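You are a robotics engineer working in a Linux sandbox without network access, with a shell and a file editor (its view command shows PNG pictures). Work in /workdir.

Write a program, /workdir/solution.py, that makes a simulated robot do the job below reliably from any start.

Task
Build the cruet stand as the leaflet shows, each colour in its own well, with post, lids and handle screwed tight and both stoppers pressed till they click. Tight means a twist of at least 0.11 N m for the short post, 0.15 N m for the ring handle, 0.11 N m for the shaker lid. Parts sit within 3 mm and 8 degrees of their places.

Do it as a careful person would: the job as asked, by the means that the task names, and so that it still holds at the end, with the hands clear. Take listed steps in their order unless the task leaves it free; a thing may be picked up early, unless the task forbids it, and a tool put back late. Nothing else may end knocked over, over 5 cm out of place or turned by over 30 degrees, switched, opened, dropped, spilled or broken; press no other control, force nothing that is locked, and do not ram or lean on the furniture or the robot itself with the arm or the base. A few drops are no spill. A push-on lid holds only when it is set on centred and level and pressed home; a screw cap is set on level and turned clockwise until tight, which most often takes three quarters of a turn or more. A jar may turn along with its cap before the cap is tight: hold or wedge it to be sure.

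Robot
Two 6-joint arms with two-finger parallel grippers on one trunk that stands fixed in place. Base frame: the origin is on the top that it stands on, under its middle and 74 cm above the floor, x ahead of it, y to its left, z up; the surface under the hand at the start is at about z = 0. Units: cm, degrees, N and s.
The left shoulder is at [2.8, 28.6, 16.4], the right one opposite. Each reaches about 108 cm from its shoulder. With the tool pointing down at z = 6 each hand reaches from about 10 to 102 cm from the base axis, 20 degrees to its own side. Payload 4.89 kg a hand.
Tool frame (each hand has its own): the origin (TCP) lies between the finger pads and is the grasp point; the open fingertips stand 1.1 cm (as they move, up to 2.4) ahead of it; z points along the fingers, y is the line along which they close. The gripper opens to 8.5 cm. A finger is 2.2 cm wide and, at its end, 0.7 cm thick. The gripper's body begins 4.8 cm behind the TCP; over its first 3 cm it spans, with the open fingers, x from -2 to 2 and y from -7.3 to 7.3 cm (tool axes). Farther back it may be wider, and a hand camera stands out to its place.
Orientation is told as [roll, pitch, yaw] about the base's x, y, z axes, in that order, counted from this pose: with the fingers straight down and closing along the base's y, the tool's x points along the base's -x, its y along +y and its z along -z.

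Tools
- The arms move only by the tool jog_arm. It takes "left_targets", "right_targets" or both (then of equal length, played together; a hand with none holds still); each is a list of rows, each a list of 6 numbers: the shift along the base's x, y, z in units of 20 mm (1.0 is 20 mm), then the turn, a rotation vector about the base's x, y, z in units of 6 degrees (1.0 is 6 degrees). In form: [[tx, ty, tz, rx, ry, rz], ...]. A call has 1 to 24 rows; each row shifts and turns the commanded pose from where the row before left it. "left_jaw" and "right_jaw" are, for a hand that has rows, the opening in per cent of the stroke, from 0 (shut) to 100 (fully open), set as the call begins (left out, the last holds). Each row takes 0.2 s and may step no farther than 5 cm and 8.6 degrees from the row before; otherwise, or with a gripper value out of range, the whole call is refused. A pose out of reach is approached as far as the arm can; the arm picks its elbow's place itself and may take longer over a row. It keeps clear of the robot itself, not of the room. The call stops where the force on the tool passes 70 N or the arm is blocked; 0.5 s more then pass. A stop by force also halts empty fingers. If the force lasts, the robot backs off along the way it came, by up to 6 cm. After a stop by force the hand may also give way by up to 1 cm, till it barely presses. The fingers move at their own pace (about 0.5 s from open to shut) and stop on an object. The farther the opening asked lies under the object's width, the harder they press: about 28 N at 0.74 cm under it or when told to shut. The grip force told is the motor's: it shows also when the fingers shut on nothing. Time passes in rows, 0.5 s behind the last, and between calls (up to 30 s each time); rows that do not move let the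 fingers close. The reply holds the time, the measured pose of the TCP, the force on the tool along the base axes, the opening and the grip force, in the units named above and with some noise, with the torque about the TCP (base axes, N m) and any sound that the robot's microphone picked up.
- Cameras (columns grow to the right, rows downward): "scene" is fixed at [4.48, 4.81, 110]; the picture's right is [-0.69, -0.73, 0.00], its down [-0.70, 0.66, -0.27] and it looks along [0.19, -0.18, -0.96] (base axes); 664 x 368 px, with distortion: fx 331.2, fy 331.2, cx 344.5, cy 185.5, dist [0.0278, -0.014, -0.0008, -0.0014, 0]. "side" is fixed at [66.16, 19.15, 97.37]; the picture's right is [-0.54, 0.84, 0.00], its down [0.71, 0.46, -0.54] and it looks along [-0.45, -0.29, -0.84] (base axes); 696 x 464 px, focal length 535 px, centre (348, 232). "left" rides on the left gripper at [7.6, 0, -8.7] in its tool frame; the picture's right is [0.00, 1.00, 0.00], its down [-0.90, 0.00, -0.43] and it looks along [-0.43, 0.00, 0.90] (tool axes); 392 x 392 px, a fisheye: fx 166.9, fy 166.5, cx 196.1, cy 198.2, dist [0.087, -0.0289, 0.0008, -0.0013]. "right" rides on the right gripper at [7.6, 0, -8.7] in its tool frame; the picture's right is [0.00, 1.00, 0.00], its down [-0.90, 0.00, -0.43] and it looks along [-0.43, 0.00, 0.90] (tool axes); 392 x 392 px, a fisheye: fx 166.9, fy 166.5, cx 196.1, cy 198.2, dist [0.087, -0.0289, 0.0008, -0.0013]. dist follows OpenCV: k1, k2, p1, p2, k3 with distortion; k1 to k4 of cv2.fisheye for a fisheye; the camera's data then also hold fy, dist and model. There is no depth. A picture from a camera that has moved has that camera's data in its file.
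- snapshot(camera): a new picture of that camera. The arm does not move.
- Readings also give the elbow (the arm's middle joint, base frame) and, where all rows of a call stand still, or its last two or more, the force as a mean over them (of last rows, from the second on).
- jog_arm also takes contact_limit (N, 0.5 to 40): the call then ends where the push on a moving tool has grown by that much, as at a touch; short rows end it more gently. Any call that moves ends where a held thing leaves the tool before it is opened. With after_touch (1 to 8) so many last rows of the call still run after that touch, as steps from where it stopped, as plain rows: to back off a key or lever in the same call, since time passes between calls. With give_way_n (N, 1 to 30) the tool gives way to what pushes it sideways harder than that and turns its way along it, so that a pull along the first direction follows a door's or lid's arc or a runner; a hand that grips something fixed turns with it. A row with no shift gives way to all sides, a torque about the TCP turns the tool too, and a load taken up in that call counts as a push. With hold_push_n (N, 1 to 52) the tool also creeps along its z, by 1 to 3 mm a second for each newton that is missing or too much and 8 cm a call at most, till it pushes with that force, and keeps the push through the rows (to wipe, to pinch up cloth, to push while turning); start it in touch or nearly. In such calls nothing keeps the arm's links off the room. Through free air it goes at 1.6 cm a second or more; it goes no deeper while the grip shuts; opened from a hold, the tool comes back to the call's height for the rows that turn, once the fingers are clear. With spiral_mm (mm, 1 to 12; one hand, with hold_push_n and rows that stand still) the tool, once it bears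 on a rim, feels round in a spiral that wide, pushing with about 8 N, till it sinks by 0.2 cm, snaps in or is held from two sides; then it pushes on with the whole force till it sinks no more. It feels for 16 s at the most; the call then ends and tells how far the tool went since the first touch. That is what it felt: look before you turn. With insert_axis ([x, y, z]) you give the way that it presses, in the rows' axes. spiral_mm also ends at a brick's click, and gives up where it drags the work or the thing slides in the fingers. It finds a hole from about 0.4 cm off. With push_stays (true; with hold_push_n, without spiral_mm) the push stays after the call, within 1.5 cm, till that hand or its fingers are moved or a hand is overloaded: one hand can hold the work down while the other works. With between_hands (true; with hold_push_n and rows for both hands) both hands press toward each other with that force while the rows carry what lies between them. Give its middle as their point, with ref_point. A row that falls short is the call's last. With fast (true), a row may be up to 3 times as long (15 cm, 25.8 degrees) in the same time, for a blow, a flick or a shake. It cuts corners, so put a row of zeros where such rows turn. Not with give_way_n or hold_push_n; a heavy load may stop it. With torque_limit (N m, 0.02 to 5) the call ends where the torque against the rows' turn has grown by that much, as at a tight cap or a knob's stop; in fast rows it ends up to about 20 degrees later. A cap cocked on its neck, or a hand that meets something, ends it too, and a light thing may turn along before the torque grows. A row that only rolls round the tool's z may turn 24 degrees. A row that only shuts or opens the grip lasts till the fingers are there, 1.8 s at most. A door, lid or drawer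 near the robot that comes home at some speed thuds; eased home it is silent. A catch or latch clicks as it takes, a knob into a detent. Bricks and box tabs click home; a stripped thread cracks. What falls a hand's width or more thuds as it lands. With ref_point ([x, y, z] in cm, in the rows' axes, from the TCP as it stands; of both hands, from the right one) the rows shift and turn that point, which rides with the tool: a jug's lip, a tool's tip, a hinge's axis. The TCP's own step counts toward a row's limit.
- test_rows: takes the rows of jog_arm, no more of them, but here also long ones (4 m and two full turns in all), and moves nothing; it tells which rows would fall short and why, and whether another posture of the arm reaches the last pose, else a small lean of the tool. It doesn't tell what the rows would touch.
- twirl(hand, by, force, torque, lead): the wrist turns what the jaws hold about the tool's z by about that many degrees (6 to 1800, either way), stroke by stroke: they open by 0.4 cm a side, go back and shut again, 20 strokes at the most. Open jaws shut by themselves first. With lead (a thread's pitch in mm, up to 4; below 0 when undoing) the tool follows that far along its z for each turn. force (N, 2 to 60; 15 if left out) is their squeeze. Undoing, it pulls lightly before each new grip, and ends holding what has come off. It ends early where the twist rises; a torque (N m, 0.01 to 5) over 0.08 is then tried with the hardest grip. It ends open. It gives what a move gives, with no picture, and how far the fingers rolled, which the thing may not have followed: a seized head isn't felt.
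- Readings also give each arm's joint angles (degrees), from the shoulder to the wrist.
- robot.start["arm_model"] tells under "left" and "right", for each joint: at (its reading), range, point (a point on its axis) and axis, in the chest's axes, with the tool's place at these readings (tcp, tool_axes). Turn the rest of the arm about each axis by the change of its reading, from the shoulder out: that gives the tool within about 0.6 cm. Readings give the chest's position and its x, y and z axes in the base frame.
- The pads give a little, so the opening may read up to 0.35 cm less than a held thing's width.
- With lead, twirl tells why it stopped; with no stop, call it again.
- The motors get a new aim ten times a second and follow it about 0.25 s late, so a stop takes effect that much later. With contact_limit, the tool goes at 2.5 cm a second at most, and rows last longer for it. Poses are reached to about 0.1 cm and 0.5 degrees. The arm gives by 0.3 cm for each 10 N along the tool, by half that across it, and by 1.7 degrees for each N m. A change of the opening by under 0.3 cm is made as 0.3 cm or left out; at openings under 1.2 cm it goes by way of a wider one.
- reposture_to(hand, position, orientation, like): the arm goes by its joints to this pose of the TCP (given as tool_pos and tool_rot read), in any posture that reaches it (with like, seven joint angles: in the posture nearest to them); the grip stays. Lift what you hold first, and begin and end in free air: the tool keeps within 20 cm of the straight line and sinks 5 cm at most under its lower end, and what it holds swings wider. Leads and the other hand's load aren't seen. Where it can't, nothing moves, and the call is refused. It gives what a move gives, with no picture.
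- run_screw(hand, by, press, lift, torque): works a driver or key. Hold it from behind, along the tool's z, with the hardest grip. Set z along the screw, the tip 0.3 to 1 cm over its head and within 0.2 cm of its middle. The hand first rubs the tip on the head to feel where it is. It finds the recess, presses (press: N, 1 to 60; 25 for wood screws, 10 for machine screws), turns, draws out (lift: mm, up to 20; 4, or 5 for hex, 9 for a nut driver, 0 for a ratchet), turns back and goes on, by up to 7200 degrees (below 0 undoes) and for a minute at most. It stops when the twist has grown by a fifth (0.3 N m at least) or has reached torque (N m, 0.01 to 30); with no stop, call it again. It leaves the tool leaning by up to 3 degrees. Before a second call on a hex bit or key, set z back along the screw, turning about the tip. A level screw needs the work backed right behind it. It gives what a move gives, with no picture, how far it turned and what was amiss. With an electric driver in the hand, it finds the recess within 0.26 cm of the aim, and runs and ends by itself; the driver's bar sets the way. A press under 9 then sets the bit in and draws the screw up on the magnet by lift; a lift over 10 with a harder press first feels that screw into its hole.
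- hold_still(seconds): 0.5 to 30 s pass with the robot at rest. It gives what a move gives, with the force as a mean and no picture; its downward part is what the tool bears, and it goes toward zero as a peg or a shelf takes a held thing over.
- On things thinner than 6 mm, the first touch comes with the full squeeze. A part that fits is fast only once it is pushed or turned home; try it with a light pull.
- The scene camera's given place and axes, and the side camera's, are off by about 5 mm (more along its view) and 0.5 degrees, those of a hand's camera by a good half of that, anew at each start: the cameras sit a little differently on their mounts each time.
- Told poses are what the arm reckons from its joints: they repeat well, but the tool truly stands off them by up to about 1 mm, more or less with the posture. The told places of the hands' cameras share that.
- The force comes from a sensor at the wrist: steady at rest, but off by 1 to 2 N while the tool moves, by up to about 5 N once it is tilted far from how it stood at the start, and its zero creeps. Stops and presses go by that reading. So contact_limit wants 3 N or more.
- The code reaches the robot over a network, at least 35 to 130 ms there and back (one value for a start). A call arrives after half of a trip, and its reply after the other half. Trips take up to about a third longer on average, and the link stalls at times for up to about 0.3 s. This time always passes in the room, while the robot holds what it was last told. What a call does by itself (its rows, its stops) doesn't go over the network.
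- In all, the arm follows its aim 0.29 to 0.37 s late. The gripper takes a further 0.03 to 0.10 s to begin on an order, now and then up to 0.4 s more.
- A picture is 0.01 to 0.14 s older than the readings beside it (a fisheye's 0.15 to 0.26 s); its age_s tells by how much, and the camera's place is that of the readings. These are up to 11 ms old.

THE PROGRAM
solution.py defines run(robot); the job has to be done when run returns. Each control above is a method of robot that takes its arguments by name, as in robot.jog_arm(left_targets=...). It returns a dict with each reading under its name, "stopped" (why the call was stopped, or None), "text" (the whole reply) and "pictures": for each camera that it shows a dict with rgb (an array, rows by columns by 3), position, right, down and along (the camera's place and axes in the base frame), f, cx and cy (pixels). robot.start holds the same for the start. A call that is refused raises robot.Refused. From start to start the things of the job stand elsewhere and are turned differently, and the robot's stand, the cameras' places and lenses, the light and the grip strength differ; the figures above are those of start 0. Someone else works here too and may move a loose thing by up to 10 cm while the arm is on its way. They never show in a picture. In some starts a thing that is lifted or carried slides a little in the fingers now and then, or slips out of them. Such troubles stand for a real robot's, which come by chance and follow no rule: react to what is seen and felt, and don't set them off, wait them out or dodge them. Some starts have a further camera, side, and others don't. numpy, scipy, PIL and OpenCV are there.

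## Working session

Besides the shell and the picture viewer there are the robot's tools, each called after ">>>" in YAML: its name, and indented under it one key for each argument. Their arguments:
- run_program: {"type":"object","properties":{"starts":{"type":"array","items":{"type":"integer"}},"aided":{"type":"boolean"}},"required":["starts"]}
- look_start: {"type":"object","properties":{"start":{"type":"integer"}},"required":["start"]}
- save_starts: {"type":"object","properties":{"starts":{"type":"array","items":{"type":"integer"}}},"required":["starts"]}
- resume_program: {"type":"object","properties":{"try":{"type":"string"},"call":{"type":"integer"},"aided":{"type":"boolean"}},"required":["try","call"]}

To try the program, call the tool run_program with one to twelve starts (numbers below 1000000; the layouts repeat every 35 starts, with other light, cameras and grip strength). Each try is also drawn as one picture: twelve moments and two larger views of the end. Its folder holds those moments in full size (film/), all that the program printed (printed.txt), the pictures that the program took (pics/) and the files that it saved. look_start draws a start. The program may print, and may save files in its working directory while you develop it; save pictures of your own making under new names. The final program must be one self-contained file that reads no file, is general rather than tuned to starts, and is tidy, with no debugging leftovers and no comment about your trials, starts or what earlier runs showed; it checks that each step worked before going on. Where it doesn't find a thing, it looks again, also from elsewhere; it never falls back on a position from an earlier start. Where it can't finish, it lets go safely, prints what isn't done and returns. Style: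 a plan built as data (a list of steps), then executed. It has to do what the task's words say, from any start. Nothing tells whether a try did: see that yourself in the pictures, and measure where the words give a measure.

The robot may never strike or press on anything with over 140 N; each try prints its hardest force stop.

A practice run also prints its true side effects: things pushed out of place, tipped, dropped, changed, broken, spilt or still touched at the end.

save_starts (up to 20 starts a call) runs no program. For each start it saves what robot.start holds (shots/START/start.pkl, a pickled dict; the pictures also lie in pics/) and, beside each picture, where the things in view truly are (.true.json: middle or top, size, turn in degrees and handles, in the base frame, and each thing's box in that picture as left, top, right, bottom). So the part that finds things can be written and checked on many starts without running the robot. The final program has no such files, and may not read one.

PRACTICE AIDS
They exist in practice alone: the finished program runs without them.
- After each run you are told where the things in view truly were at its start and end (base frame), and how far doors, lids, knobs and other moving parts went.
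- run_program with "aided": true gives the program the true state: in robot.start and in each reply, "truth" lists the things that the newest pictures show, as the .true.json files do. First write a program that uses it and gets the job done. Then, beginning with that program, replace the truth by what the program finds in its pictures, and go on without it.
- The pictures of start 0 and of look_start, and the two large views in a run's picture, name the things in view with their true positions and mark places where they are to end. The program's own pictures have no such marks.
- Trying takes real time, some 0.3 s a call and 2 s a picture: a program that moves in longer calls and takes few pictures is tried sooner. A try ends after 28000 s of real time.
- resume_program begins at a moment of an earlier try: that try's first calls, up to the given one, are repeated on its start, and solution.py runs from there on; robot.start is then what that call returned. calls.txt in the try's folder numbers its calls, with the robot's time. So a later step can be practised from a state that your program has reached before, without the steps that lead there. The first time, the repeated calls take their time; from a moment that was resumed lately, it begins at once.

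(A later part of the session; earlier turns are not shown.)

```bash
cd /workdir && cat src/85_fitting.py src/90_plan.py
```

```text
# ----------------------------------------------------------------------------- fitting the parts

AROUND = np.concatenate([[[0, 0, 0]], circle(0, 0, 0.13, 0, 60), circle(0, 0, 0.26, 0, 36), circle(0, 0, 0.4, 0, 30)])

MISS = 0.6


@dataclass
class Seat:
    """Heights of a part's lower end: on the rim if it misses, set on, and home. Of a thread also its pitch,
    the twist that counts as tight, and the turn and the opening of the fingers for one stroke."""
    rim: float
    rest: float
    home: float
    pitch: float = 0.0
    twist: float = 0.0
    stroke: int = 0
    opening: float = 0.0


POST_SEAT = Seat(3.2, 2.33, FOOT_TOP, 0.125, 0.11, 120, 2.8)
PLATE_ON_POST = Seat(STUD_TOP, PLATE_SEAT, PLATE_SEAT)
HOLE = Seat(PLATE_TOP, 3.2, 3.2)
WELL = Seat(FOOT_TOP, WELL_FLOOR, WELL_FLOOR)
LID_SEAT = Seat(8.2, 7.65, 7.2, 0.3, 0.11, 120, 4.3)
NECK = Seat(13.0, 11.85, 11.7, opening=3.7)
HANDLE_SEAT = Seat(STUD_TOP, 6.72, 6.4, 0.09, 0.15, 180, 5.8)


class Builder(Handler):
    """The actions of the plan."""

    def spot(self, well, frame=None):
        """Where a well, or else the middle of the stand, is; as the plate has it, once that is on."""
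        return (frame or self.cell.deck).pose([*WELLS.get(well, (0, 0))[:2], 0])

    def bring(self, part, well, seat):
        """Fetches the part and holds it over its place on the stand. Returns the arm and the part's aim."""
        def places():
            yaws = [0.0] if part.kind is PLATE else YAWS
            return [Pose(at_height(self.spot(well), seat.home), self.cell.foot.pose.R @ turn(UP, yaw)) for yaw in yaws]

        arm = self.fetch(part, places(), seat.stroke)
        if part.kind is PLATE:
            self.look_past_plate(arm)
        place = self.carry(arm, places(), seat.stroke)
        if part.kind is PLATE:
            self.eyes.measure_plate(arm)
        else:
            self.eyes.measure_stand(arm)
        return arm, Pose(at_height(self.spot(well), seat.home), place.R)

    def look_past_plate(self, arm):
        """Checks the foot from beside it, since the plate in the hand hides what is right below."""
        R = arm.tool_for(self.cell.foot.pose).R
        arm.rise()
        for yaw in (0, 30, -30, 60, -60, 90, -90, 135, -135, 180):
            axes = turn(UP, yaw) @ R
            beside = arm.lifted(Pose(self.cell.foot.pose.p - axes[:, 0] * 19, axes), self.cell.cruise + 3, arm.width)
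            if arm.rate([[beside]], arm.width, cruising=True)[0][0] > 0 and arm.travel(beside) and self.eyes.measure_stand(arm, 0.5):
                return

    def probe(self, arm, aim, seat, offset, clear=0.35):
        """Lowers the load beside the aim till it touches. Returns the height of its lower end."""
        arm.settle(arm.tool_for(Pose(at_height(aim.p + offset, seat.rim + clear), aim.R)))
        arm.touch(seat.rim + clear + 0.3 - seat.rest)
        return arm.load_pose.p[2]

    def gauge(self, arm, aim, seat):
        """Misses the seat on purpose: the height of the touch tells how far the load has slid in the fingers."""
        across = aim.R @ arm.hold.R[1] * MISS
        offset = min(across, -across, key=lambda d: np.linalg.norm(aim.p + d - self.spot(None)))
        arm.descend(arm.tool_for(Pose(at_height(aim.p + offset, seat.rim + 1.5), aim.R)))
        depth = self.probe(arm, aim, seat, offset, 1.1) - seat.rim
        if depth > 0.12 or (-0.7 < depth < -0.12 and seat is not HOLE):     # the loose plate tips under a touch
            arm.slid(depth)

    def feel_in(self, arm, aim, seat):
        """Lowers the load past the rim of its seat, trying round the aim while it meets that rim."""
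        if seat is not WELL:
            self.gauge(arm, aim, seat)
        offsets, floor = list(AROUND), WELL_FLOOR if seat is HOLE else seat.rest - 0.25
        while offsets:
            arm.shift(UP * max(seat.rim + 0.35 - arm.load_pose.p[2], 0))
            height = self.probe(arm, aim, seat, offsets.pop(0))
            if floor < height < 0.45 * seat.rim + 0.55 * seat.rest:
                return
            if height > seat.rim + 0.2:
                arm.slid(height - seat.rim)
                offsets = list(AROUND)
        raise Trouble(f'the {arm.load.name} does not go in')

    def join(self, arm, height):
        """The load is a piece of the stand from now on, though the fingers are still shut on it."""
        part, pose = arm.load, arm.load_pose
        part.pose, part.fitted = Pose(at_height(pose.p, height), turn(UP, pose.yaw)), True
        arm.load = arm.hold = None
        self.cell.cruise = max(self.cell.cruise, min(height + part.kind.height, 15.2) + 1.5)

    def set_on(self, part, well, seat):
        """Ends with the part on its seat and a hand shut on it, which is returned."""
        if part.fitted:
            return self.regrip(part, seat)
        arm, aim = self.bring(part, well, seat)
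        self.feel_in(arm, aim, seat)
        self.join(arm, seat.home)
        return arm

    def regrip(self, part, seat):
        def grip(i):
            return part.pose.shifted(UP * (seat.rest - seat.home)) @ part.kind.top_grip(YAWS[i])

        opening = seat.opening
        ways = ways_to([grip(i) for i in range(len(YAWS))], Pose([0, 0, 0]), seat.stroke)
        for arm, beside, i in itertools.islice(self.cell.choices(ways, opening, [part]), 12):
            arm.other.park(beside)
            if arm.travel(arm.lifted(grip(i), self.cell.cruise, opening), opening, then=[grip(i)]):
                self.eyes.measure_stand(arm)
                arm.descend(grip(i))
                self.shut_on(arm, part, seat)
                return arm
        raise Trouble(f'no hand gets at the {part.name}')

    def shut_on(self, arm, part, seat):
        arm.grip(0)
        if arm.width < part.kind.width - 0.4:
            arm.grip(part.kind.width + 1.0)
            self.feel_top(arm, part, seat)
            raise Trouble(f'the fingers missed the {part.name}')

    def feel_top(self, arm, part, seat):
        """Comes down with shut fingers on a part that should be on its seat. Returns how high its lower end stands."""
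        tips = part.kind.height + fingertip(0)
        arm.go(Pose(at_height(arm.aim.p, seat.rest + tips + 0.8), arm.aim.R), 1.5)
        arm.grip(0)
        if not arm.touch(1.8):
            part.fitted = False
            self.cell.fallen.add(part.kind)
            self.eyes.lose(part)
        return arm.pose.p[2] - tips

    # -- threads

    def twist(self, arm):
        """The torque about the tool's axis that opposes a clockwise turn."""
        return -arm.torque @ arm.pose.R[:, 2]

    def screw(self, arm, part, seat, strokes):
        """Grips and grips again for so many clockwise strokes; yields the turn that is left of the present one."""
        start = Pose(at_height(arm.aim.p, seat.rest + part.kind.top_grip(0).p[2]), arm.aim.R)
        turns = (seat.rest - seat.home) / seat.pitch
        for k in range(strokes):
            if k:
                arm.grip(seat.opening)
                arm.roll(-seat.stroke)
                arm.go(start.shifted(-UP * seat.pitch * min(k * seat.stroke / 360, turns)))
                self.shut_on(arm, part, seat)
            arm.shift(-UP * 0.15, rest=1)
            while (left := seat.stroke - wrap(start.yaw - arm.aim.yaw - 90) - 90) > 1.5:
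                yield left
            arm.shift(UP * 0.15)

    def screw_tight(self, arm, part, seat, creep):
        """Screws the part down till the twist rises, then creeps on till it is well over the twist asked."""
        idle, readings, seated = self.twist(arm), [], False
        needed = 360 * (seat.rest - seat.home) / seat.pitch
        for left in self.screw(arm, part, seat, int(1.3 * needed / seat.stroke) + 4):
            if not seated:
                seated = arm.roll(left, 8, seat.pitch * left / 360, torque_limit=0.8 * seat.twist)
                continue
            arm.roll(creep, creep / 2)
            readings.append(self.twist(arm) - idle)
            best = max(np.median(readings[k:k + 3]) for k in range(len(readings) - 2)) if len(readings) > 2 else 0
            if best > 1.7 * seat.twist or (best > 1.25 * seat.twist and len(readings) > 24):
                arm.grip(part.kind.width + 1.3)
                return best
            if len(readings) > 40:
                readings, seated = [], False
        raise Trouble(f'the {part.name} does not get tight')

    def press_on(self, arm, part, seat, force):
        """Presses with the shut fingertips on the part that was just let go. Returns how high its lower end stood."""
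        idle = arm.force[2]
        met, self.cell.heard = self.feel_top(arm, part, seat), ''
        for _ in range(12):
            if arm.force[2] - idle > force - 2 or 'heard: snap' in self.cell.heard:
                break
            arm.shift(-UP * min(0.03 * (force - arm.force[2] + idle), 0.3), pace=0.15)
        return met

    # -- the steps

    def look_round(self):
        self.eyes.survey()

    def free_shoulders(self):
        """Moves a cruet away that stands where a shoulder would sweep over it."""
        for cruet in (self.things['vinegar'], self.things['oil']):
            if cruet.pose is not None and cruet.way and self.cell.from_shoulders(cruet.pose.p) < 24.5:
                self.move_aside(cruet)

    def screw_post(self, post):
        arm = self.set_on(post, None, POST_SEAT)
        self.screw_tight(arm, post, POST_SEAT, 5)
        arm.rise()

    def lay_plate(self, plate):
        self.eyes.look_at_stand()
        arm, aim = self.bring(plate, None, PLATE_ON_POST)
        self.feel_in(arm, Pose(aim.p, self.cell.foot.pose.R), PLATE_ON_POST)
        self.join(arm, PLATE_SEAT)
        plate.pose = self.cell.foot.pose.shifted(UP * PLATE_SEAT)
        arm.grip(PLATE.width + 1.0)
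        arm.rise()

    def stand_in_well(self, vessel):
        arm, aim = self.bring(vessel, vessel.name, WELL)
        self.feel_in(arm, aim, HOLE)
        self.feel_in(arm, Pose(self.spot(vessel.name, self.cell.foot), aim.R), WELL)
        self.join(arm, WELL_FLOOR)
        arm.grip(vessel.kind.width + 1.0)
        arm.rise()

    def screw_lid(self, lid, shaker):
        """Runs the lid down in the fingers, then tightens it under the fingertips, whose push keeps the shaker from turning."""
        seat = LID_SEAT
        arm = self.set_on(lid, shaker.name, seat)
        over, readings = arm.aim.shifted(UP * 2.6), []
        for left in self.screw(arm, lid, seat, 5):
            if arm.roll(left, 12, seat.pitch * left / 360, torque_limit=0.15):
                break
        arm.grip(seat.opening)
        for force in (48, 59, 59, 59):
            arm.go(over)
            idle, height = self.twist(arm), self.press_on(arm, lid, seat, force)
            for _ in range(seat.stroke // 15):
                drift = at_height(0.5 * (over.p - arm.pose.p), 0.02 * (arm.force[2] - force))
                arm.go(arm.aim.shifted(drift).turned(UP, -15))
                readings.append(self.twist(arm) - idle)
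            arm.shift(UP * 3, pace=0.6)
            if (reached := np.mean(sorted(readings)[-3:])) > 1.6 * seat.twist:
                break
        arm.rise()
        if reached < 1.15 * seat.twist or height > seat.home + 0.2:
            raise Trouble(f'the {lid.name} does not get tight')

    def press_stopper(self, stopper, cruet):
        arm = self.set_on(stopper, cruet.name, NECK)
        arm.grip(STOPPER.width + 1.0)
        height = self.press_on(arm, stopper, NECK, 42)
        arm.shift(UP * 4, pace=0.8)
        if 'heard: snap' not in self.cell.heard and abs(height - NECK.home) > 0.07:
            raise Trouble(f'the {stopper.name} did not click')

    def screw_handle(self, handle):
        arm = self.set_on(handle, None, HANDLE_SEAT)
        self.screw_tight(arm, handle, HANDLE_SEAT, 2)
        arm.rise(8)

    def withdraw(self):
        for arm in self.cell.arms:
            arm.rise()
            arm.park(self.cell.parkings(arm)[0])

    def recover(self, thoroughly):
        """Gets the hands clear and empty, and finds what has gone missing."""
        for arm in self.cell.arms:
            if not arm.load and arm.force[2] > 8:
                arm.shift(UP * 0.03 * arm.force[2])
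            if not arm.load and arm.width > 0.3 and arm.pose.p[2] < self.cell.cruise + 3:
                arm.grip(min(arm.width + 0.8, STROKE))
            try:
                arm.rise(3)
            except Blocked:
                arm.other.give_way()
        if thoroughly and self.cell.outline is not None:
            self.eyes.review()
        self.eyes.search()
        for arm in self.cell.arms:
            if arm.load:
                self.set_down(arm)

    def let_go(self):
        """Sets down whatever is held, wherever there is room, and takes the hands away."""
        for arm in self.cell.arms:
            with suppress(Exception):
                if arm.load:
                    self.set_down(arm)
        for arm in self.cell.arms:
            with suppress(Trouble):
                if arm.load:
                    arm.touch(arm.pose.p[2], pace=0.5)
            arm.load = None
            with suppress(Trouble):
                arm.grip(min(arm.width + 1.0, STROKE))
                arm.rise(8)
        with suppress(Exception):
            self.withdraw()
# ----------------------------------------------------------------------------- the job

@dataclass
class Step:
    aim: str
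    action: object
    parts: tuple = ()


PLAN = [
    Step('find the parts', Builder.look_round),
    Step('make room for the shoulders', Builder.free_shoulders),
    Step('screw the post onto the foot', Builder.screw_post, ('post',)),
    Step('lay the guard plate on the post', Builder.lay_plate, ('plate',)),
    Step('stand the cup in its well', Builder.stand_in_well, ('cup',)),
    Step('stand the pepper shaker in its well', Builder.stand_in_well, ('pepper',)),
    Step('stand the salt shaker in its well', Builder.stand_in_well, ('salt',)),
    Step('screw a lid onto the pepper shaker', Builder.screw_lid, ('lid 1', 'pepper')),
    Step('screw a lid onto the salt shaker', Builder.screw_lid, ('lid 2', 'salt')),
    Step('stand the vinegar cruet in its well', Builder.stand_in_well, ('vinegar',)),
    Step('stand the oil cruet in its well', Builder.stand_in_well, ('oil',)),
    Step('press a stopper into the vinegar cruet', Builder.press_stopper, ('stopper 1', 'vinegar')),
    Step('press a stopper into the oil cruet', Builder.press_stopper, ('stopper 2', 'oil')),
    Step('screw the ring handle onto the post', Builder.screw_handle, ('handle',)),
    Step('take the hands away', Builder.withdraw),
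]
ATTEMPTS = 8


def carry_out(builder, step):
    """True once the step has worked."""
    parts = [builder.things[name] for name in step.parts]
    for attempt in range(ATTEMPTS):
        try:
            builder.cell.whim = 0.15 * attempt
            if attempt or any(part.pose is None for part in parts):
                builder.recover(thoroughly=attempt in (2, 5))
            if any(part.pose is None for part in parts):
                raise Trouble('a part is nowhere in sight')
            step.action(builder, *parts)
            return True
        except Exception as trouble:    # whatever it was, the hands must not be left as they are
            print(f'{step.aim}: {trouble}')
    return False


def run(robot):
    builder = Builder(robot)
    for number, step in enumerate(PLAN):
        if not carry_out(builder, step):
            builder.let_go()
            print('Not done:', '; '.join(rest.aim for rest in PLAN[number:]))
            return
    print('The cruet stand is built.')
```

```bash
cd /workdir && cat src/70_eyes.py
```

```text
# ----------------------------------------------------------------------------- looking

LOOKOUTS = ((26, 52), (50, 38), (44, 10), (22, 10), (6, 20))
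LARGE = ('leaflet', 'foot', 'block', 'plate', 'vinegar', 'oil')


class Eyes:
    """Finds the things with the hands' cameras and keeps the cell's knowledge of them true."""

    def __init__(self, cell):
        self.cell, self.things = cell, cell.things
        self.mounts = {arm: Pose([0, 0, 0]) for arm in cell.arms}
        self.calibrated = set()
        self.stand_moved = False

    # -- taking pictures

    def shoot(self, arm, hide_load=True):
        arm.rest()
        picture = self.cell.robot.snapshot(camera=arm.side)['pictures'][arm.side]
        balls, solids = [], TRUNK + self.cell.pedestals
        for each in self.cell.arms:
            own = each is arm
            hand = np.concatenate([finger_balls(each.width), palm_balls(each.width)[:-4 if own else None]])
            balls.append(np.c_[each.pose(hand[:, :3]), hand[:, 3] + 0.15])
            balls.append(each.kin.chain(each.q[None])[2][0, :-8 if own else None] + [0, 0, 0, 0.6])
            if each.load and hide_load:
                solids = solids + [s.moved(each.load_pose) for s in each.load.kind.solids]
        view = View(picture, self.mounts[arm], np.concatenate(balls), solids)
        view.arm = arm
        if self.cell.outline is not None and hide_load:
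            view.keep_to(self.cell.outline)
        return view

    def look_from(self, arm, eye):
        """A list with the view down from this place, or an empty one if the arm can't get there."""
        tilts = (0,) if arm.load else (25, 10)
        poses = [Pose(eye - R @ CAMERA, R) for R in (tool_axes(yaw, tilt) for tilt in tilts for yaw in YAWS)]
        room, q = arm.rate([[pose] for pose in poses], arm.width, cruising=True)
        cost = np.abs(q[:, 0] - arm.q).sum(1) + 80 * (np.arange(len(poses)) // len(YAWS))
        for i in [i for i in np.argsort(cost) if room[i] > 0.3][:3]:
            if arm.travel(poses[i]):
                return [self.shoot(arm)]
        return []

    def first_views(self):
        """Views that need no swing of a shoulder, which could sweep over a part not yet seen."""
        views = []
        for arm in self.cell.arms:
            arm.shift(UP * max(1.0, 34 - arm.pose.p[2]))
        for arm in self.cell.arms:
            swing, mirror = arm.q[0], arm.kin.mirror
            for radius, tilt in ((42, 5), (20, 25)):
                place = arm.kin.base + (heading(swing) * radius + heading(swing + 90) * arm.kin.side) * mirror
                arm.travel(Pose(at_height(place, 33), tool_axes(swing * mirror[1], tilt)))
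                views.append(self.shoot(arm))
        return views

    def views_of_table(self, shift=0.0):
        views = []
        for arm in self.cell.arms:
            arm.other.park(self.cell.parkings(arm.other)[0])
            for x, y in LOOKOUTS:
                views += self.look_from(arm, np.array([x + shift, (shift - y) * arm.kin.mirror[1], 41.0]))
        return views

    def views_round(self, place):
        views = []
        for arm in sorted(self.cell.arms, key=lambda a: np.linalg.norm(place - a.kin.base) + 30 * bool(a.load)):
            if len(views) < 2:
                arm.other.park(self.cell.parkings(arm.other)[0])
                for angle in (60, 180, 300):
                    views += self.look_from(arm, at_height(place + heading(angle) * 9, 37))
        return views

    # -- finding things

    def masks(self, views, *shown):
        return [view.clear_of([t for t in self.things.values() if t not in shown]) for view in views]

    def ways_of(self, thing, deck=None):
        """How a thing may rest on the table, or on a deck."""
        ways = thing.kind.resting_ways(thing.kind in self.cell.fallen)
        if deck is None:
            return ways
        in_well = [Pose(UP * WELL_FLOOR)] * (thing.name in WELLS)
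        return [way.shifted(UP * deck.solids()[0].skin(0)[:, 2].max()) for way in ways] + in_well

    def identify(self, views, things, centre=(35, 0), reach=70, deck=None):
        """Places these things anew; the one that explains the most of the pictures is placed first."""
        hope, fresh, beneath = {}, {}, [deck, self.cell.foot] if deck is self.cell.deck else [deck]
        for thing in things:
            thing.pose, hope[thing] = None, 1.3 * sum(s.area for s in thing.kind.solids)
        while hope:
            thing = max(hope, key=hope.get)
            if thing not in fresh:
                masks, ways = self.masks(views, *beneath), self.ways_of(thing, deck)
                fresh[thing] = best_match(views, masks, guesses(views, masks, thing.kind, ways, centre, reach))
                hope[thing] = fresh[thing].gain if fresh[thing] else 0
                continue
            if hope.pop(thing) > 1 and fresh[thing].quality > 0.3:
                thing.pose, fresh = fresh[thing].pose, {}

    def match_again(self, views, thing, reach=1.2, swing=15):
        """Matches the thing, or the whole stand if it is the foot, near its recorded pose."""
        group = self.cell.stand if thing is self.cell.foot else [thing]
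        solids = [s.moved(thing.pose.inverse()) for member in group for s in member.solids()]
        figure = Figure(Kind(solids) if len(group) > 1 else thing.kind, thing.pose)
        return best_match(views, self.masks(views, *group), [Match(figure, figure.middle, reach, 0, swing)])

    def survey(self):
        views = self.first_views()
        self.identify(views, [self.things[name] for name in LARGE])
        views += self.views_of_table()
        outline = table_outline(views)
        for view in views:
            view.keep_to(outline)
        self.identify(views, self.things.values())
        if self.cell.foot.pose is None:
            raise Trouble('the foot is not in sight')
        self.cell.outline, self.cell.wall = outline, outline[:, 0].max()
        self.calibrate()
        for view in views:
            view.camera = view.told @ self.mounts[view.arm]
        self.identify(views, [t for t in self.things.values() if t is not self.cell.foot and t.kind is not LEAFLET])

    def loose(self):
        return [t for t in self.things.values() if t.pose is not None and not t.fitted and t.kind is not LEAFLET]

    def search(self):
        """Looks for what is missing: round where it was, over the whole table, and, if it fell, on other things."""
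        if self.stand_moved:
            self.find_stand()
        for thing in self.cell.missing:
            if thing.pose is None and thing.last is not None:
                near = [t for t in self.cell.missing if t.last is not None and np.linalg.norm(t.last - thing.last) < 25]
                self.identify(self.views_round(thing.last), near, thing.last, 26)
        for shift in (0.0, 5.0):
            if any(thing.kind not in (LEAFLET, BLOCK) for thing in self.cell.missing):
                self.identify(self.views_of_table(shift), self.cell.missing)
            for deck in (self.cell.deck, self.things['block']):
                fallen = [thing for thing in self.cell.missing if thing.kind in self.cell.fallen]
                if fallen and deck.pose is not None:
                    self.identify([view.over(deck) for view in self.views_round(deck.pose.p)], fallen, deck.pose.p, 11, deck)

    def review(self):
        """Places the stand and every loose thing anew."""
        self.find_stand()
        self.identify(self.views_of_table(), [t for t in self.loose() if not t.perched] + self.cell.missing)

    def lose(self, *things):
        for thing in things:
            if thing.fitted:
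                self.stand_moved = True
            else:
                thing.last, thing.pose = thing.pose.p, None
        raise Trouble(f'no longer in its place: {", ".join(thing.name for thing in things)}')

    def doubt(self, view, part, match):
        """Gives up the plan for a part that this view shows to rest in another way than was thought."""
        rivals = [Match(Figure(part.kind, rest), part.middle, 2.5) for rest in self.ways_of(part)]
        rival = best_match([view], self.masks([view], part), rivals)
        alike = rival.pose.R[:, 2] @ match.pose.R[:, 2] > 0.9
        if not alike and min(rival.seen, match.seen) > 0.85 and rival.quality > 0.5 and rival.gain > 1.2 * max(match.gain, 0) + 0.5:
            part.pose = rival.pose
            raise Trouble(f'the {part.name} does not rest as it seemed to')

    def check(self, arm, place, part=None, view=None):
        """Makes sure that the things round a place are still there. True if the part was among those seen."""
        view, gone, seen = view or self.shoot(arm), [], []
        for thing in [thing for thing in self.loose() if not thing.perched] + [self.cell.foot]:
            middle = thing.middle
            sight, top = view.camera.p - middle, max(t.top for t in (self.cell.stand if thing.fitted else [thing]))
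            if np.linalg.norm((middle - place)[:2]) < 20 and sight[2] > 0.8 * np.hypot(*sight[:2]) and view.camera.p[2] > 1.3 * top + 2:
                match = self.match_again([view], thing)
                if thing is part and thing.kind.rolls:
                    self.doubt(view, thing, match)
                drift = np.linalg.norm(match.pose(UP * thing.kind.height / 2) - middle)
                if match.quality < -0.1 or drift > 1.5:
                    gone += [thing] * bool(self.match_again([view], thing, 0, 0).seen > 0.5)
                elif match.quality > 0.25 and match.seen > (0.15 if thing is part else 0.6) and not thing.fitted:
                    thing.pose = match.pose
                    seen.append(thing)
        if gone:
            self.lose(*gone)
        return part in seen

    def look_over(self, arm, part):
        views = self.look_from(arm, at_height(part.middle, self.cell.cruise + 15))
        return any(self.check(arm, part.middle, part, view) for view in views)

    # -- measuring the stand

    def calibrate(self):
        """Finds how each camera sits on its hand, from views of the foot's edges with the wrist turned all round."""
        foot = self.cell.foot
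        for arm in [arm for arm in self.cell.arms if arm not in self.calibrated]:
            arm.other.park(self.cell.parkings(arm.other)[0])
            swing, views = arm.joints([Pose(foot.pose.p + UP * 16, DOWN)])[0, 0], []
            for roll, offset in ((-135, [0, 4, 16]), (-45, [5, -4, 20]), (45, [0, -4, 20]), (135, [5, 4, 16])):
                R = tool_axes((np.nan_to_num(swing) - roll) * arm.kin.mirror[1])
                if arm.travel(Pose(foot.pose.p + R @ DOWN @ offset, R)):
                    views.append(self.shoot(arm))
            if len(views) > 2:
                masks = self.masks(views, foot)
                fit = FOOT_RIM.fit(views, masks, foot.pose, (3, 3, 0, 0, 0, 9), self.mounts[arm], 1.3)
                if fit.close < 0.75 * fit.in_sight or fit.close < 40:
                    self.lose(foot)
                for view in views:
                    view.camera = view.told @ fit.mount
                foot.pose = max(fit.pose, fit.pose.turned(UP, 180), key=lambda p: well_contrast(views, masks, p))
                self.mounts[arm] = fit.mount
                self.calibrated.add(arm)
        if not self.calibrated:
            raise Trouble('no hand gets a close view of the foot')

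    def fit_stand(self, views, ignore=0.0):
        """Corrects the stand's pose, if by more than `ignore`, by its upper edges. False if the views leave it open."""
        if not views:
            return False
        top = self.cell.deck
        fit = (PLATE_RIM if top.kind is PLATE else FOOT_RIM).fit(views, self.masks(views, self.cell.foot, top), top.pose)
        if not fit.agrees and fit.in_sight > 20:
            self.lose(self.cell.foot)
        firm = fit.agrees and fit.play < 0.075
        if firm and fit.pose.distance(top.pose) > ignore:
            self.cell.move_stand(top.pose, fit.pose)
        return firm

    def measure_stand(self, arm, ignore=0.0):
        view = self.shoot(arm)
        firm = self.fit_stand([view], ignore)
        self.check(arm, self.cell.foot.pose.p, view=view)
        return firm

    def look_at_stand(self):
        """Measures the stand from straight above, with the nearer hand."""
        place = self.cell.foot.pose.p
        for arm in sorted(self.cell.arms, key=lambda a: np.linalg.norm(place - a.pose.p)):
            if self.fit_stand(self.look_from(arm, at_height(place, self.cell.cruise + 13))):
                return

    def find_stand(self):
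        foot = self.cell.foot
        views = self.views_round(foot.pose.p)
        match = self.match_again(views, foot, 13, 50) if views else None
        if not match or match.quality < 0.4:
            raise Trouble('the stand is not in sight')
        self.cell.move_stand(foot.pose, match.pose)
        self.fit_stand(views)
        self.stand_moved = False

    def measure_plate(self, arm):
        """Corrects how the plate is turned in the fingers."""
        view = self.shoot(arm, hide_load=False)
        fit = PLATE_RIM.fit([view], [view.free], arm.load_pose, slack=(0.1, 0.1, 0.1, 1, 1, 9))
        if fit.close < 40:
            raise Trouble('the plate does not hang as it was taken')
        arm.hold = arm.pose.inverse() @ arm.load_pose.turned(UP, wrap(fit.pose.yaw - arm.load_pose.yaw))
```

```bash
cd /workdir && cat src/80_skills.py; cat dev/harness.py; cat tmp/tw.py
```

```text
# ----------------------------------------------------------------------------- handling the parts

HEIGHTS = (0, 2, 5, 9, 15)
BACK = Pose([0, 0, -7])     # a step back along the tool


def stack(pose, heights=HEIGHTS):
    return [pose.shifted(UP * h) for h in heights]


def ways_to(places, hold, sweep=0):
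    """For each place, the tool poses that bring a held part down to it and then turn it clockwise by `sweep`."""
    tools = [place @ hold.inverse() for place in places]
    return [stack(tool, HEIGHTS[::-2]) + [tool.turned(UP, -a) for a in range(20, sweep + 21, 20) if sweep] for tool in tools]


class Handler:
    """Picks parts up, stands them upright and carries them."""

    def __init__(self, robot):
        self.cell = Cell(robot)
        self.things = self.cell.things
        self.eyes = Eyes(self.cell)
        self.block_moved = False

    def reach(self, arm, beside, part, grip, opening, then=()):
        """Brings the open fingers round the part, looking on the way. False if the arm can't get there, or on to `then`."""
        arm.other.park(beside)
        sure = part.perched or (part.pose @ grip).R[2, 2] > -0.95 and self.eyes.look_over(arm, part)
        if not arm.travel(arm.lifted(part.pose @ grip, self.cell.cruise, opening), opening, [part.pose @ g for g in (grip, *then)]):
            return False
        for floor in (part.top + 1.2, part.top + 0.9):
            sure |= self.eyes.check(arm, part.pose.p, part)
            goal = part.pose @ grip
            if arm.rate([stack(goal)], opening, spare=[part])[0][0] < -0.15:
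                raise Trouble(f'no room round the {part.name}')
            self.come_down(arm, part, grip, arm.lifted(goal, floor, opening))
        if not sure:
            self.eyes.lose(part)
        self.come_down(arm, part, grip, goal)
        if part.perched and part.way == 0 and arm.touch(0.8, force=3.5):
            arm.shift(UP * 0.15)
        return True

    def come_down(self, arm, part, grip, goal):
        """A plate that the fingers meet too early rests on other things; it is taken that much higher next time."""
        try:
            arm.descend(goal)
        except Trouble:
            if part.kind is PLATE:
                part.pose = part.pose.shifted(UP * max(arm.pose.p[2] + 0.25 - (part.pose @ grip).p[2], 0.65))
            raise

    def close_on(self, arm, part, hold, width):
        arm.grip(0)
        if abs(arm.width - width) > 0.4:
            arm.grip(max(arm.width, width) + 0.7)
            self.eyes.lose(part)
        arm.load, arm.hold, arm.span, part.pose = part, hold, width, None

    def take_from_above(self, part, suits):
        """Grips an upright part twice, crosswise, which centres it. `suits(arm, hold)` vets the grip."""
        kind, opening = part.kind, part.kind.width + 1.3
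        swings = [(yaw, quarter) for yaw in YAWS for quarter in (-90, 90)]
        ways = [stack(part.pose @ kind.top_grip(yaw + quarter))[::-1]
                + [part.pose @ kind.top_grip(yaw + quarter * k / 4) for k in (3, 2, 1)]
                + stack(part.pose @ kind.top_grip(yaw), HEIGHTS[::2]) for yaw, quarter in swings]
        for arm, beside, i in itertools.islice(self.cell.choices(ways, opening, [part], lifts=part), 60):
            yaw, quarter = swings[i]
            first, *then = (kind.top_grip(yaw + quarter * share) for share in (1, 0.5, 0))
            if suits(arm, then[-1].inverse()) and self.reach(arm, beside, part, first, opening, then):
                arm.grip(0)
                centred = arm.pose.p
                arm.grip(opening - 0.3)
                arm.roll(quarter)
                across = (centred - arm.pose.p) @ arm.aim.R[:, 0]
                self.close_on(arm, part, Pose([across, 0, arm.pose.p[2]], arm.aim.R.T @ part.pose.R), kind.width)
                return arm
        return None

    def ranked(self, part, grips):
        """Yields (arm, the other arm's posture, grip) for the grips that there is room for, best first."""
        for opening, alike in itertools.groupby(sorted(grips, key=lambda g: (-g.play, g.width)), lambda g: g.opening):
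            alike = list(alike)
            ways, costs = [stack(part.pose @ grip.pose) for grip in alike], np.array([grip.cost for grip in alike])
            choices = self.cell.choices(ways, opening, [part], bonus=costs.min() - costs, lifts=part if part.kind is not BLOCK else None)
            for arm, beside, i in itertools.islice(choices, 16):
                yield arm, beside, alike[i]

    def take(self, arm, beside, part, grip):
        if not self.reach(arm, beside, part, grip.pose, grip.opening):
            return False
        self.close_on(arm, part, grip.hold, grip.width)
        return True

    def feel_way_up(self, part):
        """Dips a corner of the shut fingers into the upper end of a standing part, to tell whether that is its mouth."""
        kind, pokes = part.kind, []
        part.pose = Pose(at_height(part.middle, 0))
        for yaw, tilt in itertools.product(YAWS, (30, -30)):
            R = tool_axes(yaw, tilt)
            corner = UP * (kind.height + 0.5) + heading(yaw) * 0.32 * np.sign(tilt)
            pokes.append(Grip(Pose(corner - R @ [-1.1 * np.sign(tilt), 0, fingertip(0)], R), 0, 0, cost=0.5 * (tilt < 0)))
        for arm, beside, poke in self.ranked(part, pokes):
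            if self.reach(arm, beside, part, poke.pose, 0):
                if arm.touch(1.1, force=4, pace=0.1) == (kind.mouth > 0):
                    part.pose = part.pose @ kind.on_head
                arm.shift(UP * 2, pace=0.5)
                arm.rise()
                return True
        return False

    def resting_poses(self, part, upright):
        """Poses on free spots; lying ones only where a slanted hand can come to stand the part up."""
        balls = part.balls()
        if upright:
            radius = (np.hypot(balls[:, 0], balls[:, 1]) + balls[:, 3]).max()
            return [Pose(spot, turn(UP, yaw)) for spot in self.cell.free_spots(part, radius) for yaw in YAWS[::2]]
        kind, half = part.kind, (balls[:, 2] + balls[:, 3]).max() / 2
        poses = [on_side(at_height(spot - heading(yaw) * half, kind.axis_height), yaw)
                 for spot in self.cell.free_spots(part, half) for yaw in YAWS[::2]]
        grip = kind.slanted_grip(90, 50 if kind.stands else 90, 0.3, False)
        ways = [stack(pose @ grip, HEIGHTS[::2]) for pose in poses]
        room = np.max([arm.rate(ways, kind.width + 1.3, beside=PARKED[0], spare=[part])[0] for arm in self.cell.arms], 0)
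        return [pose for pose, r in zip(poses, room) if r > 0.3] or poses

    def move_aside(self, part):
        """Takes the part by any grip that fits and puts it on a free spot, upright if it can. False if none fits."""
        every = part.kind.grips(part.way)
        for upright, grips in ((True, [g for g in every if g.erects]), (False, every * (part.way < 1))):
            places = self.resting_poses(part, upright) if grips else []
            for arm, beside, grip in self.ranked(part, grips if places else []):
                room, _ = arm.rate(ways_to(places, grip.hold), grip.width + 1.3, beside=beside, spare=[part])
                if room.max() > 0.1 and self.take(arm, beside, part, grip):
                    self.put_down(arm, places)
                    return True
        return False

    def slide_block(self, place):
        """Slides the parts block a little way from a place right beside it, once only. False if it can't."""
        block = self.things['block']
        if block.pose is None or self.block_moved or block.solids()[0].distance(place) > 4:
            return False
        solid, half = block.solids()[0], BLOCK.solids[0].half
        nearest = solid.pose(np.clip(solid.pose.inverse()(place), -half, half))
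        ways = [2.5 * heading(bearing(nearest - place) + angle) for angle in (0, 35, -35)]
        ways = [d for d in ways if min(s.distance(solid.skin(0) + d).min() for s in self.cell.solids([block]) + self.cell.pedestals) > 0.1]
        grips = [Grip(Pose([x, 0, BLOCK.tips + fingertip(2 * half[1])], tool_axes(yaw)), 2 * half[1], cost=0.05 * abs(x))
                 for x in range(-6, 7, 2) for yaw in (0, 180)]
        for arm, beside, grip in self.ranked(block, grips * bool(ways)):
            there = block.pose.shifted(ways[0]) @ grip.pose
            if arm.rate([stack(there)], grip.opening, beside=beside, spare=[block])[0][0] > 0 and self.take(arm, beside, block, grip):
                self.block_moved = True
                arm.shift(ways[0], 0.4, contact_limit=8)
                block.pose, arm.load = arm.load_pose, None
                arm.grip(grip.opening)
                arm.rise()
                return True
        return False

    def clear_round(self, place, but=None):
        """Moves away the loose part that stands most in the way of a hand at this place."""
        def nearness(thing):
            return min(solid.distance(place + UP * 4) for solid in thing.solids())

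        others = sorted((t for t in self.eyes.loose() if t is not but and t.kind is not BLOCK), key=nearness)
        if not any(self.move_aside(thing) for thing in others if nearness(thing) < 16):
            raise Trouble('there is no room for the hand')

    def carry(self, arm, places, sweep=0):
        """Carries the load to where it hangs over the best of the places; returns that place."""
        part, opening = arm.load, arm.span + 1.0
        arm.rise()
        ways = ways_to(places, arm.hold, sweep)
        bonus = np.array([-0.004 * np.linalg.norm(place.p - places[0].p) for place in places])
        for _, beside, i in itertools.islice(self.cell.choices(ways, opening, arms=[arm], bonus=bonus), 12):
            arm.other.park(beside)
            tool = arm.tool_for(places[i])
            if arm.travel(arm.lifted(tool.shifted(UP * 3), self.cell.cruise, arm.width), then=[tool]):
                return places[i]
        raise Trouble(f'no way to carry the {part.name}')

    def put_down(self, arm, places):
        part = arm.load
        place = self.carry(arm, places)
        self.eyes.check(arm, place.p)
        arm.descend(arm.tool_for(place).shifted(UP * 4.0))
        if not arm.touch(6.0, force=3.5):
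            raise Trouble(f'the {part.name} did not meet the table')
        part.pose, arm.load = place, None
        arm.grip(arm.span + 1.3)
        arm.shift(-arm.pose.R[:, 2] * 2.5, pace=1.2)
        arm.rise()
        self.eyes.check(arm, place.p, part)

    def set_down(self, arm):
        """Frees a hand of its load, in whatever way that can be brought to the table."""
        part = arm.load
        if part.kind is HANDLE and abs(arm.hold.R[2, 2]) > 0.95:
            arm = self.hand_over(arm, back=True)
        for upright in (True, False)[not part.kind.stands:]:
            places = self.resting_poses(part, upright)
            if places and next(self.cell.choices(ways_to(places, arm.hold), arm.span + 1.0, arms=[arm]), None):
                return self.put_down(arm, places)
        raise Trouble(f'no place for the {part.name}')

    def fetch(self, part, places, sweep=0):
        """Ends with the part hanging centred in a hand that can bring it to one of the places."""
        def suits(arm, hold):
            ways = ways_to(places, hold, sweep)
            return next(self.cell.choices(ways, part.kind.width + 1.0, [part], [arm]), None) is not None

        take = self.take_handle if part.kind is HANDLE else self.take_from_above
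        for _ in range(9):
            if part.kind.mouth and part.way == 0:
                self.cell.fallen.add(part.kind)
            doubtful = part.kind.mouth and part.kind in self.cell.fallen
            ready = not part.perched and (not doubtful or part.way and self.feel_way_up(part))
            if not any(suits(arm, part.kind.top_grip(yaw).inverse()) for arm in self.cell.arms for yaw in YAWS[::len(places)]):
                self.clear_round(places[0].p)
            elif ready and part.way == part.kind.stands and (arm := take(part, suits)):
                return arm
            elif not self.move_aside(part) and not self.slide_block(part.middle):
                self.clear_round(part.middle, but=part)
        raise Trouble(f'could not get hold of the {part.name}')

    def meetings(self, arm, grip):
        """Poses of this hand on the shaft of the upright handle and of the other on its ring, in the air; best first."""
        held = [Pose([x, y, self.cell.cruise + 2], turn(UP, yaw)) for x in (24, 32, 40) for y in (-20, -8, 8, 20) for yaw in YAWS]
        room, q = arm.rate([[h @ grip, h @ grip @ BACK] for h in held], 4.0, beside=PARKED[0], cruising=True)
        options = [(i, held[i] @ HANDLE.top_grip(yaw)) for i in np.nonzero(room > 0.3)[0] for yaw in (0, 180)]
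        if not options:
            return []
        beside = np.concatenate([q[i, [0, 0, 1]] for i, _ in options])
        other, _ = arm.other.rate([[ring @ BACK, ring, ring] for _, ring in options], 2.6, beside=beside)
        score = [min(room[i], r, 2.0) + 0.08 * min(np.linalg.norm((ring.p - self.cell.foot.pose.p)[:2]), 18)
                 - self.cell.whim * self.cell.dice.random() for (i, ring), r in zip(options, other)]
        return [(held[options[k][0]] @ grip, options[k][1]) for k in np.argsort(score)[::-1] if other[k] > 0][:8]

    def hand_over(self, giver, back=False):
        """The other hand takes the handle from above by its ring, or takes it back by its shaft."""
        part, taker, opening = giver.load, giver.other, 4.0 if back else 2.6
        grip = HANDLE.slanted_grip(90, 90, 0.6, False) if back else giver.hold.inverse()
        giver.rise()
        for meeting in self.meetings(taker if back else giver, grip):
            here, there = meeting[::-1] if back else meeting
            if not giver.travel(here):
                continue
            giver.settle(here)
            if taker.travel(there @ BACK, opening, then=[there]):
                taker.approach(there)
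                hold = Pose(taker.pose.inverse()(giver.load_pose.p) * [1, 0, 1], (there.inverse() @ giver.aim @ giver.hold).R)
                taker.grip(0)
                if abs(taker.width - HANDLE.width) > 0.3:
                    taker.grip(opening)
                    raise Trouble('the fingers did not find the handle')
                taker.load, taker.hold, taker.span = part, grip.inverse() if back else hold, HANDLE.width
                giver.load = giver.hold = None
                giver.grip(2.6)
                with suppress(Blocked):
                    giver.go(giver.aim @ BACK)
                return taker
        raise Trouble('the hands find no place to meet')

    def take_handle(self, part, suits):
        """One hand lifts the lying handle, the other takes it over."""
        takers = [arm for arm in self.cell.arms if suits(arm, HANDLE.top_grip(0).inverse())]
        grips = [grip for grip in HANDLE.grips(0) if grip.pose([0, 0, 2.4])[2] < HANDLE.top]
        for arm, beside, grip in self.ranked(part, grips):
            if arm.other in takers and self.meetings(arm, grip.pose) and self.take(arm, beside, part, grip):
                return self.hand_over(arm)
        return None
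# ---- dev harness
import os,json,pickle,time,sys
exec(open('/workdir/dev/aid.py').read().split('def take_truth')[0])
np.set_printoptions(precision=2,suppress=True,linewidth=170)
CFG=json.load(open('/workdir/tmp/cfg.json'))
class Proxy:
    def __init__(s,robot,n=0): s.r=robot; s.n=n; s.start=robot.start; s.Refused=robot.Refused; s.truth={}; s.clock=0; s.f=open('trace.txt','w',buffering=1); s.last=None; s.B=None; s.e=None
    def __getattr__(s,name):
        f=getattr(s.r,name)
        def call(**kw):
            s.n+=1; r=f(**kw); s.clock=r.get('clock',s.clock)
            if name=='snapshot': s.last=r.get('truth'); s.on_snap(r,kw)
            if 'left the tool' in str(r.get('stopped')): print('   LEFT',s.n,sys._getframe(3).f_code.co_name,sys._getframe(4).f_code.co_name,sys._getframe(5).f_code.co_name,[r[h+'_tool_pos'] for h in('left','right') if h+'_targets' in kw])
            if name=='test_rows' and 'short' in r['text']: s.f.write(f"{s.n} TEST {r['text'][:500]!r}\n")
            if name=='jog_arm' and ('reach' in r['text'] or r['stopped'] and 'asked' not in r['stopped']): s.f.write(f"{s.n} STOP {r['stopped']} {[l for l in r['text'].splitlines() if 'reach' in l]} q{r['left_joint angles']} {r['right_joint angles']}\n")
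            if name=='jog_arm':
                h='left' if 'left_targets' in kw else 'right'
                ex=['TOUCH' if 'changed by as' in l else l[-110:] for l in r['text'].split('\n') if not l.startswith(('left','right','chest','clock','stops so far'))]
                st=[]; fr=sys._getframe(2)
                while fr and len(st)<8 and fr.f_code.co_name!='carry_out': st.append(fr.f_code.co_name); fr=fr.f_back
                s.f.write(f"{s.n} {s.clock:.0f} {'<'.join([x for x in st[1:] if x not in('go','shift','g')][:3])} {h[0]} {r[h+'_tool_pos']} {r[h+'_tool_rot']} w{r[h+'_width']} F{r[h+'_wrist_force']} T{r[h+'_wrist_torque']} {ex or ''}\n")
                B=s.B; arm=B and B.cell.arms[h=='right']
                if arm and arm.load and CFG.get('watch') and 'truth' in r:
                    s.n+=1; s.last=s.r.snapshot(camera=h)['truth']; arm.read(r); e=true_of(s,arm.load,arm.load_pose,True)
                    if s.e is None or s.e[0] is not arm.load: s.e=(arm.load,np.zeros(4))
                    if e is not None: e[:3]=(e[:3]@arm.pose.R).round(1)
                    if e is None or s.e[1] is None or np.abs(e-s.e[1])[:3].max()>.3 or abs(e[3]-s.e[1][3])>2.5:
                        if e is not None or s.e[1] is not None: print('   SLIDE',s.n,'t%.0f'%s.clock,arm.load.name,[x for x in st[1:] if x not in('go','shift','g')][:2],'z%.1f'%arm.pose.p[2],'w',arm.width,s.e[1],'->',e)
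                        s.e=(arm.load,e)
                elif arm and not arm.load and not arm.other.load: s.e=None
                for l in ex:
                    if 'heard' in l and 'snap' not in l: print('   ',s.n,l)
            return r
        return call
    def on_snap(s,r,kw):
        fr=sys._getframe(3); s.f.write(f"{s.n} snap {kw['camera']} {fr.f_code.co_name}\n")
def true_of(P,th,pose,raw=False):
    n=th.name.split()[0]; L=[t for t in (P.last or []) if TRUE_NAMES.get(t['name'])==n]
    if not L or pose is None: return None
    c=pose(UP*th.kind.height/2); t=min(L,key=lambda t:np.linalg.norm(c-t['centre']))
    if raw: return np.r_[np.array(t['centre'])-c,t['tilt']-np.degrees(np.arccos(np.clip(pose.R[2,2],-1,1)))].round(1)
    return f"{th.name} err{c-np.array(t['centre'])} tilt{t['tilt']} dyaw{wrap(pose.yaw-t['yaw']):.0f}"
def pk(p): return None if p is None else (p.p,p.R)
def up(p): return None if p is None else Pose(*p)
def dump(B):
    c=B.cell
    return dict(things={n:{k:(pk(v) if k=='pose' else v) for k,v in vars(t).items() if k not in('kind','name')} for n,t in B.things.items()},outline=c.outline,wall=c.wall,cruise=c.cruise,fallen=[n for n,t in B.things.items() if t.kind in c.fallen],
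        mounts=[pk(B.eyes.mounts[a]) for a in c.arms],cal=[a in B.eyes.calibrated for a in c.arms],model=c.robot.start['arm_model'])
def restore(B,D):
    c=B.cell; c.outline,c.wall,c.cruise=D['outline'],D['wall'],D['cruise']
    c.fallen={KINDS[n] for n in D.get('fallen',())}
    for n,d in D['things'].items():
        for k,v in d.items(): setattr(B.things[n],k,up(v) if k=='pose' else v)
    for a,m,k in zip(c.arms,D['mounts'],D['cal']):
        B.eyes.mounts[a]=up(m)
        if k: B.eyes.calibrated.add(a)
def hook(cls,name,after):
    f=getattr(cls,name)
    def g(s,*a,**k):
        r=f(s,*a,**k); after(s,r,*a,**k); return r
    setattr(cls,name,g)
_carry_out,_run=carry_out,run
def run(robot):
    global Builder,carry_out,PLAN
    first=0; D=None; P=Proxy(robot)
    if 'arm_model' not in robot.start or robot.start['clock']>0 or CFG.get('fresh'):
        t,first=CFG['resume']; D=pickle.load(open(f'/workdir/runs/{t}/state{first}.pkl','rb'))
        if not CFG.get('fresh'): P.n=D['n']; robot.start['arm_model']=D['model']
    def log(*a): P.f.write('# '+' '.join(map(str,a))+'\n')
    def shot(s,v,arm,*a,**k):
        if P.last:
            for e in s.cell.arms:
                if e.load: log('inhand',true_of(P,e.load,e.load_pose))
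    hook(Eyes,'shoot',shot)
    VI=open('views.pkl','wb'); vinit=View.__init__
    def vi(s,picture,mount,balls,solids):
        vinit(s,picture,mount,balls,solids); fr=sys._getframe(1); st=[]
        while fr and fr.f_code.co_name!='carry_out': st.append(fr.f_code.co_name); fr=fr.f_back
        pickle.dump(dict(n=P.n,picture=picture,mount=pk(mount),balls=balls,solids=[(pk(x.pose),x.half) for x in solids],truth=P.last,stack=st,
            things={n:(pk(t.pose),t.fitted) for n,t in P.B.things.items()}),VI); VI.flush()
    View.__init__=vi
    hook(Arm,'rest',lambda a,r: np.linalg.norm(a.aim.p-a.pose.p)>.13 and log('AIMOFF',a.aim.p-a.pose.p))
    hook(Eyes,'check',lambda s,r,arm,place,part=None,view=None: part and log('check',r,true_of(P,part,part.pose)))
    hook(Eyes,'match_again',lambda s,m,views,th,*a: log('  match',th.name,'q%.2f s%.2f'%(m.quality,m.seen),(m.pose.p-th.pose.p)[:2]) if m.quality<.45 or np.linalg.norm(m.pose.p-th.pose.p)>.5 else 0)
    hook(Rim,'fit',lambda s,r,views,masks,pose,*a,**k: log('rim',len(views),r.pose.p-pose.p,'dyaw %.1f close %d/%d play %.2f'%(wrap(r.pose.yaw-pose.yaw),r.close,r.in_sight,r.play)))
    hook(Eyes,'measure_stand',lambda s,r,arm,*a,**k: log('stand',true_of(P,s.cell.foot,s.cell.foot.pose),true_of(P,s.cell.plate,s.cell.plate.pose)))
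    hook(Builder,'screw_tight',lambda s,r,*a: log('twist',r))
    hook(Builder,'press_on',lambda s,r,*a: log('press height %.2f'%r))
    hook(Arm,'slid',lambda a,r,d: print('    slid',P.n,a.load.name,'%.2f'%d))
    init=Builder.__init__
    def binit(s,r):
        init(s,r); P.B=s
        if D: restore(s,D)
    Builder.__init__=binit
    import builtins,traceback; TB=[]
    def pr(*a,**k):
        e=sys.exc_info()[1]; log('PRINT',*a); builtins.print(*a,**k)
        if e is not None and not isinstance(e,Trouble):
            tb=traceback.format_exc()[-600:]
            if tb not in TB: builtins.print(tb)
            TB.append(tb)
            if TB.count(tb)>1: raise SystemExit
    globals()['print']=pr
    hook(Handler,'feel_way_up',lambda s,r,part: log('felt',r,true_of(P,part,part.pose),part.way))
    import random; rnd=random.Random(time.time()); DROP=set(rnd.sample(CFG['drop'][1],CFG['drop'][0])) if 'drop' in CFG else set()
    fol=Arm.follow
    def follow(s,legs,goal,opening):
        if s.load and s.load.name in DROP and np.linalg.norm(s.pose.p-goal.p)>6:
            DROP.discard(s.load.name); q=np.concatenate(legs); ps=s.poses(q); d=np.r_[0,np.cumsum([a.distance(b) for a,b in zip(ps,ps[1:])])]
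            k=int(np.clip(np.searchsorted(d,rnd.uniform(0,.9)*d[-1]),2,len(q)-2)); fol(s,[q[:k]],ps[k-1],None); part=s.load; part.last=s.load_pose.p; s.load=s.hold=None
            rest=ps[k-1].line_to(ps[min(k+5,len(q)-1)],3,7); s.jog(rest+rest[-1:]*3,min(s.width+1.0,STROKE)); s.grip(0); s.cell.fallen.add(part.kind)
            s.rest(); P.n+=1; T=P.r.snapshot(camera=s.side)['truth']; c=s.cell.foot.pose.p
            print('   DROP',P.n,part.name,part.last.round(),'stand',c[:2].round(),'->',[(t['centre'],t['tilt']) for t in T if TRUE_NAMES.get(t['name'])==part.name.split()[0]])
            raise Trouble('dropped')
        fol(s,legs,goal,opening)
    Arm.follow=follow
    full=PLAN; PLAN=full[first:CFG.get('stop',99)]; marks=[]
    def carry_out(b,step):
        k=full.index(step); d=dump(b); d['n']=P.n; pickle.dump(d,open(f'state{k}.pkl','wb')); log('STEP',k,step.aim); marks.append(f'{k}:{P.n}')
        if CFG.get('do'): exec(CFG["do"],{**globals(),"B":b,"P":P}); return False
        return _carry_out(b,step)
    t0=time.time()
    try: _run(P)
    finally: print('calls',*marks,'end',P.n,'robot %d s real %d s'%(P.clock,time.time()-t0))
import glob,re,sys,numpy as np
for f in sorted(glob.glob('runs/05[2-9]_*/trace.txt')+glob.glob('runs/06*/trace.txt')):
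    out=[];cur=None
    for l in open(f):
        if l.startswith('# STEP'): step=l.split()[2]; out.append('|' ) if step in('7','8') else 0
        if l.startswith('# press height') and step in('7','8'): cur=[]
        elif cur is not None and 'roll<screw_lid' in l and ' w0.0' in l:
            cur.append(float(re.search(r'T\[([^\]]*)\]',l).group(1).split(',')[2]))
            if len(cur)==6: out.append('%.2f'%np.median(cur[-4:])); cur=None
    print(f.split('/')[1],*out)
```

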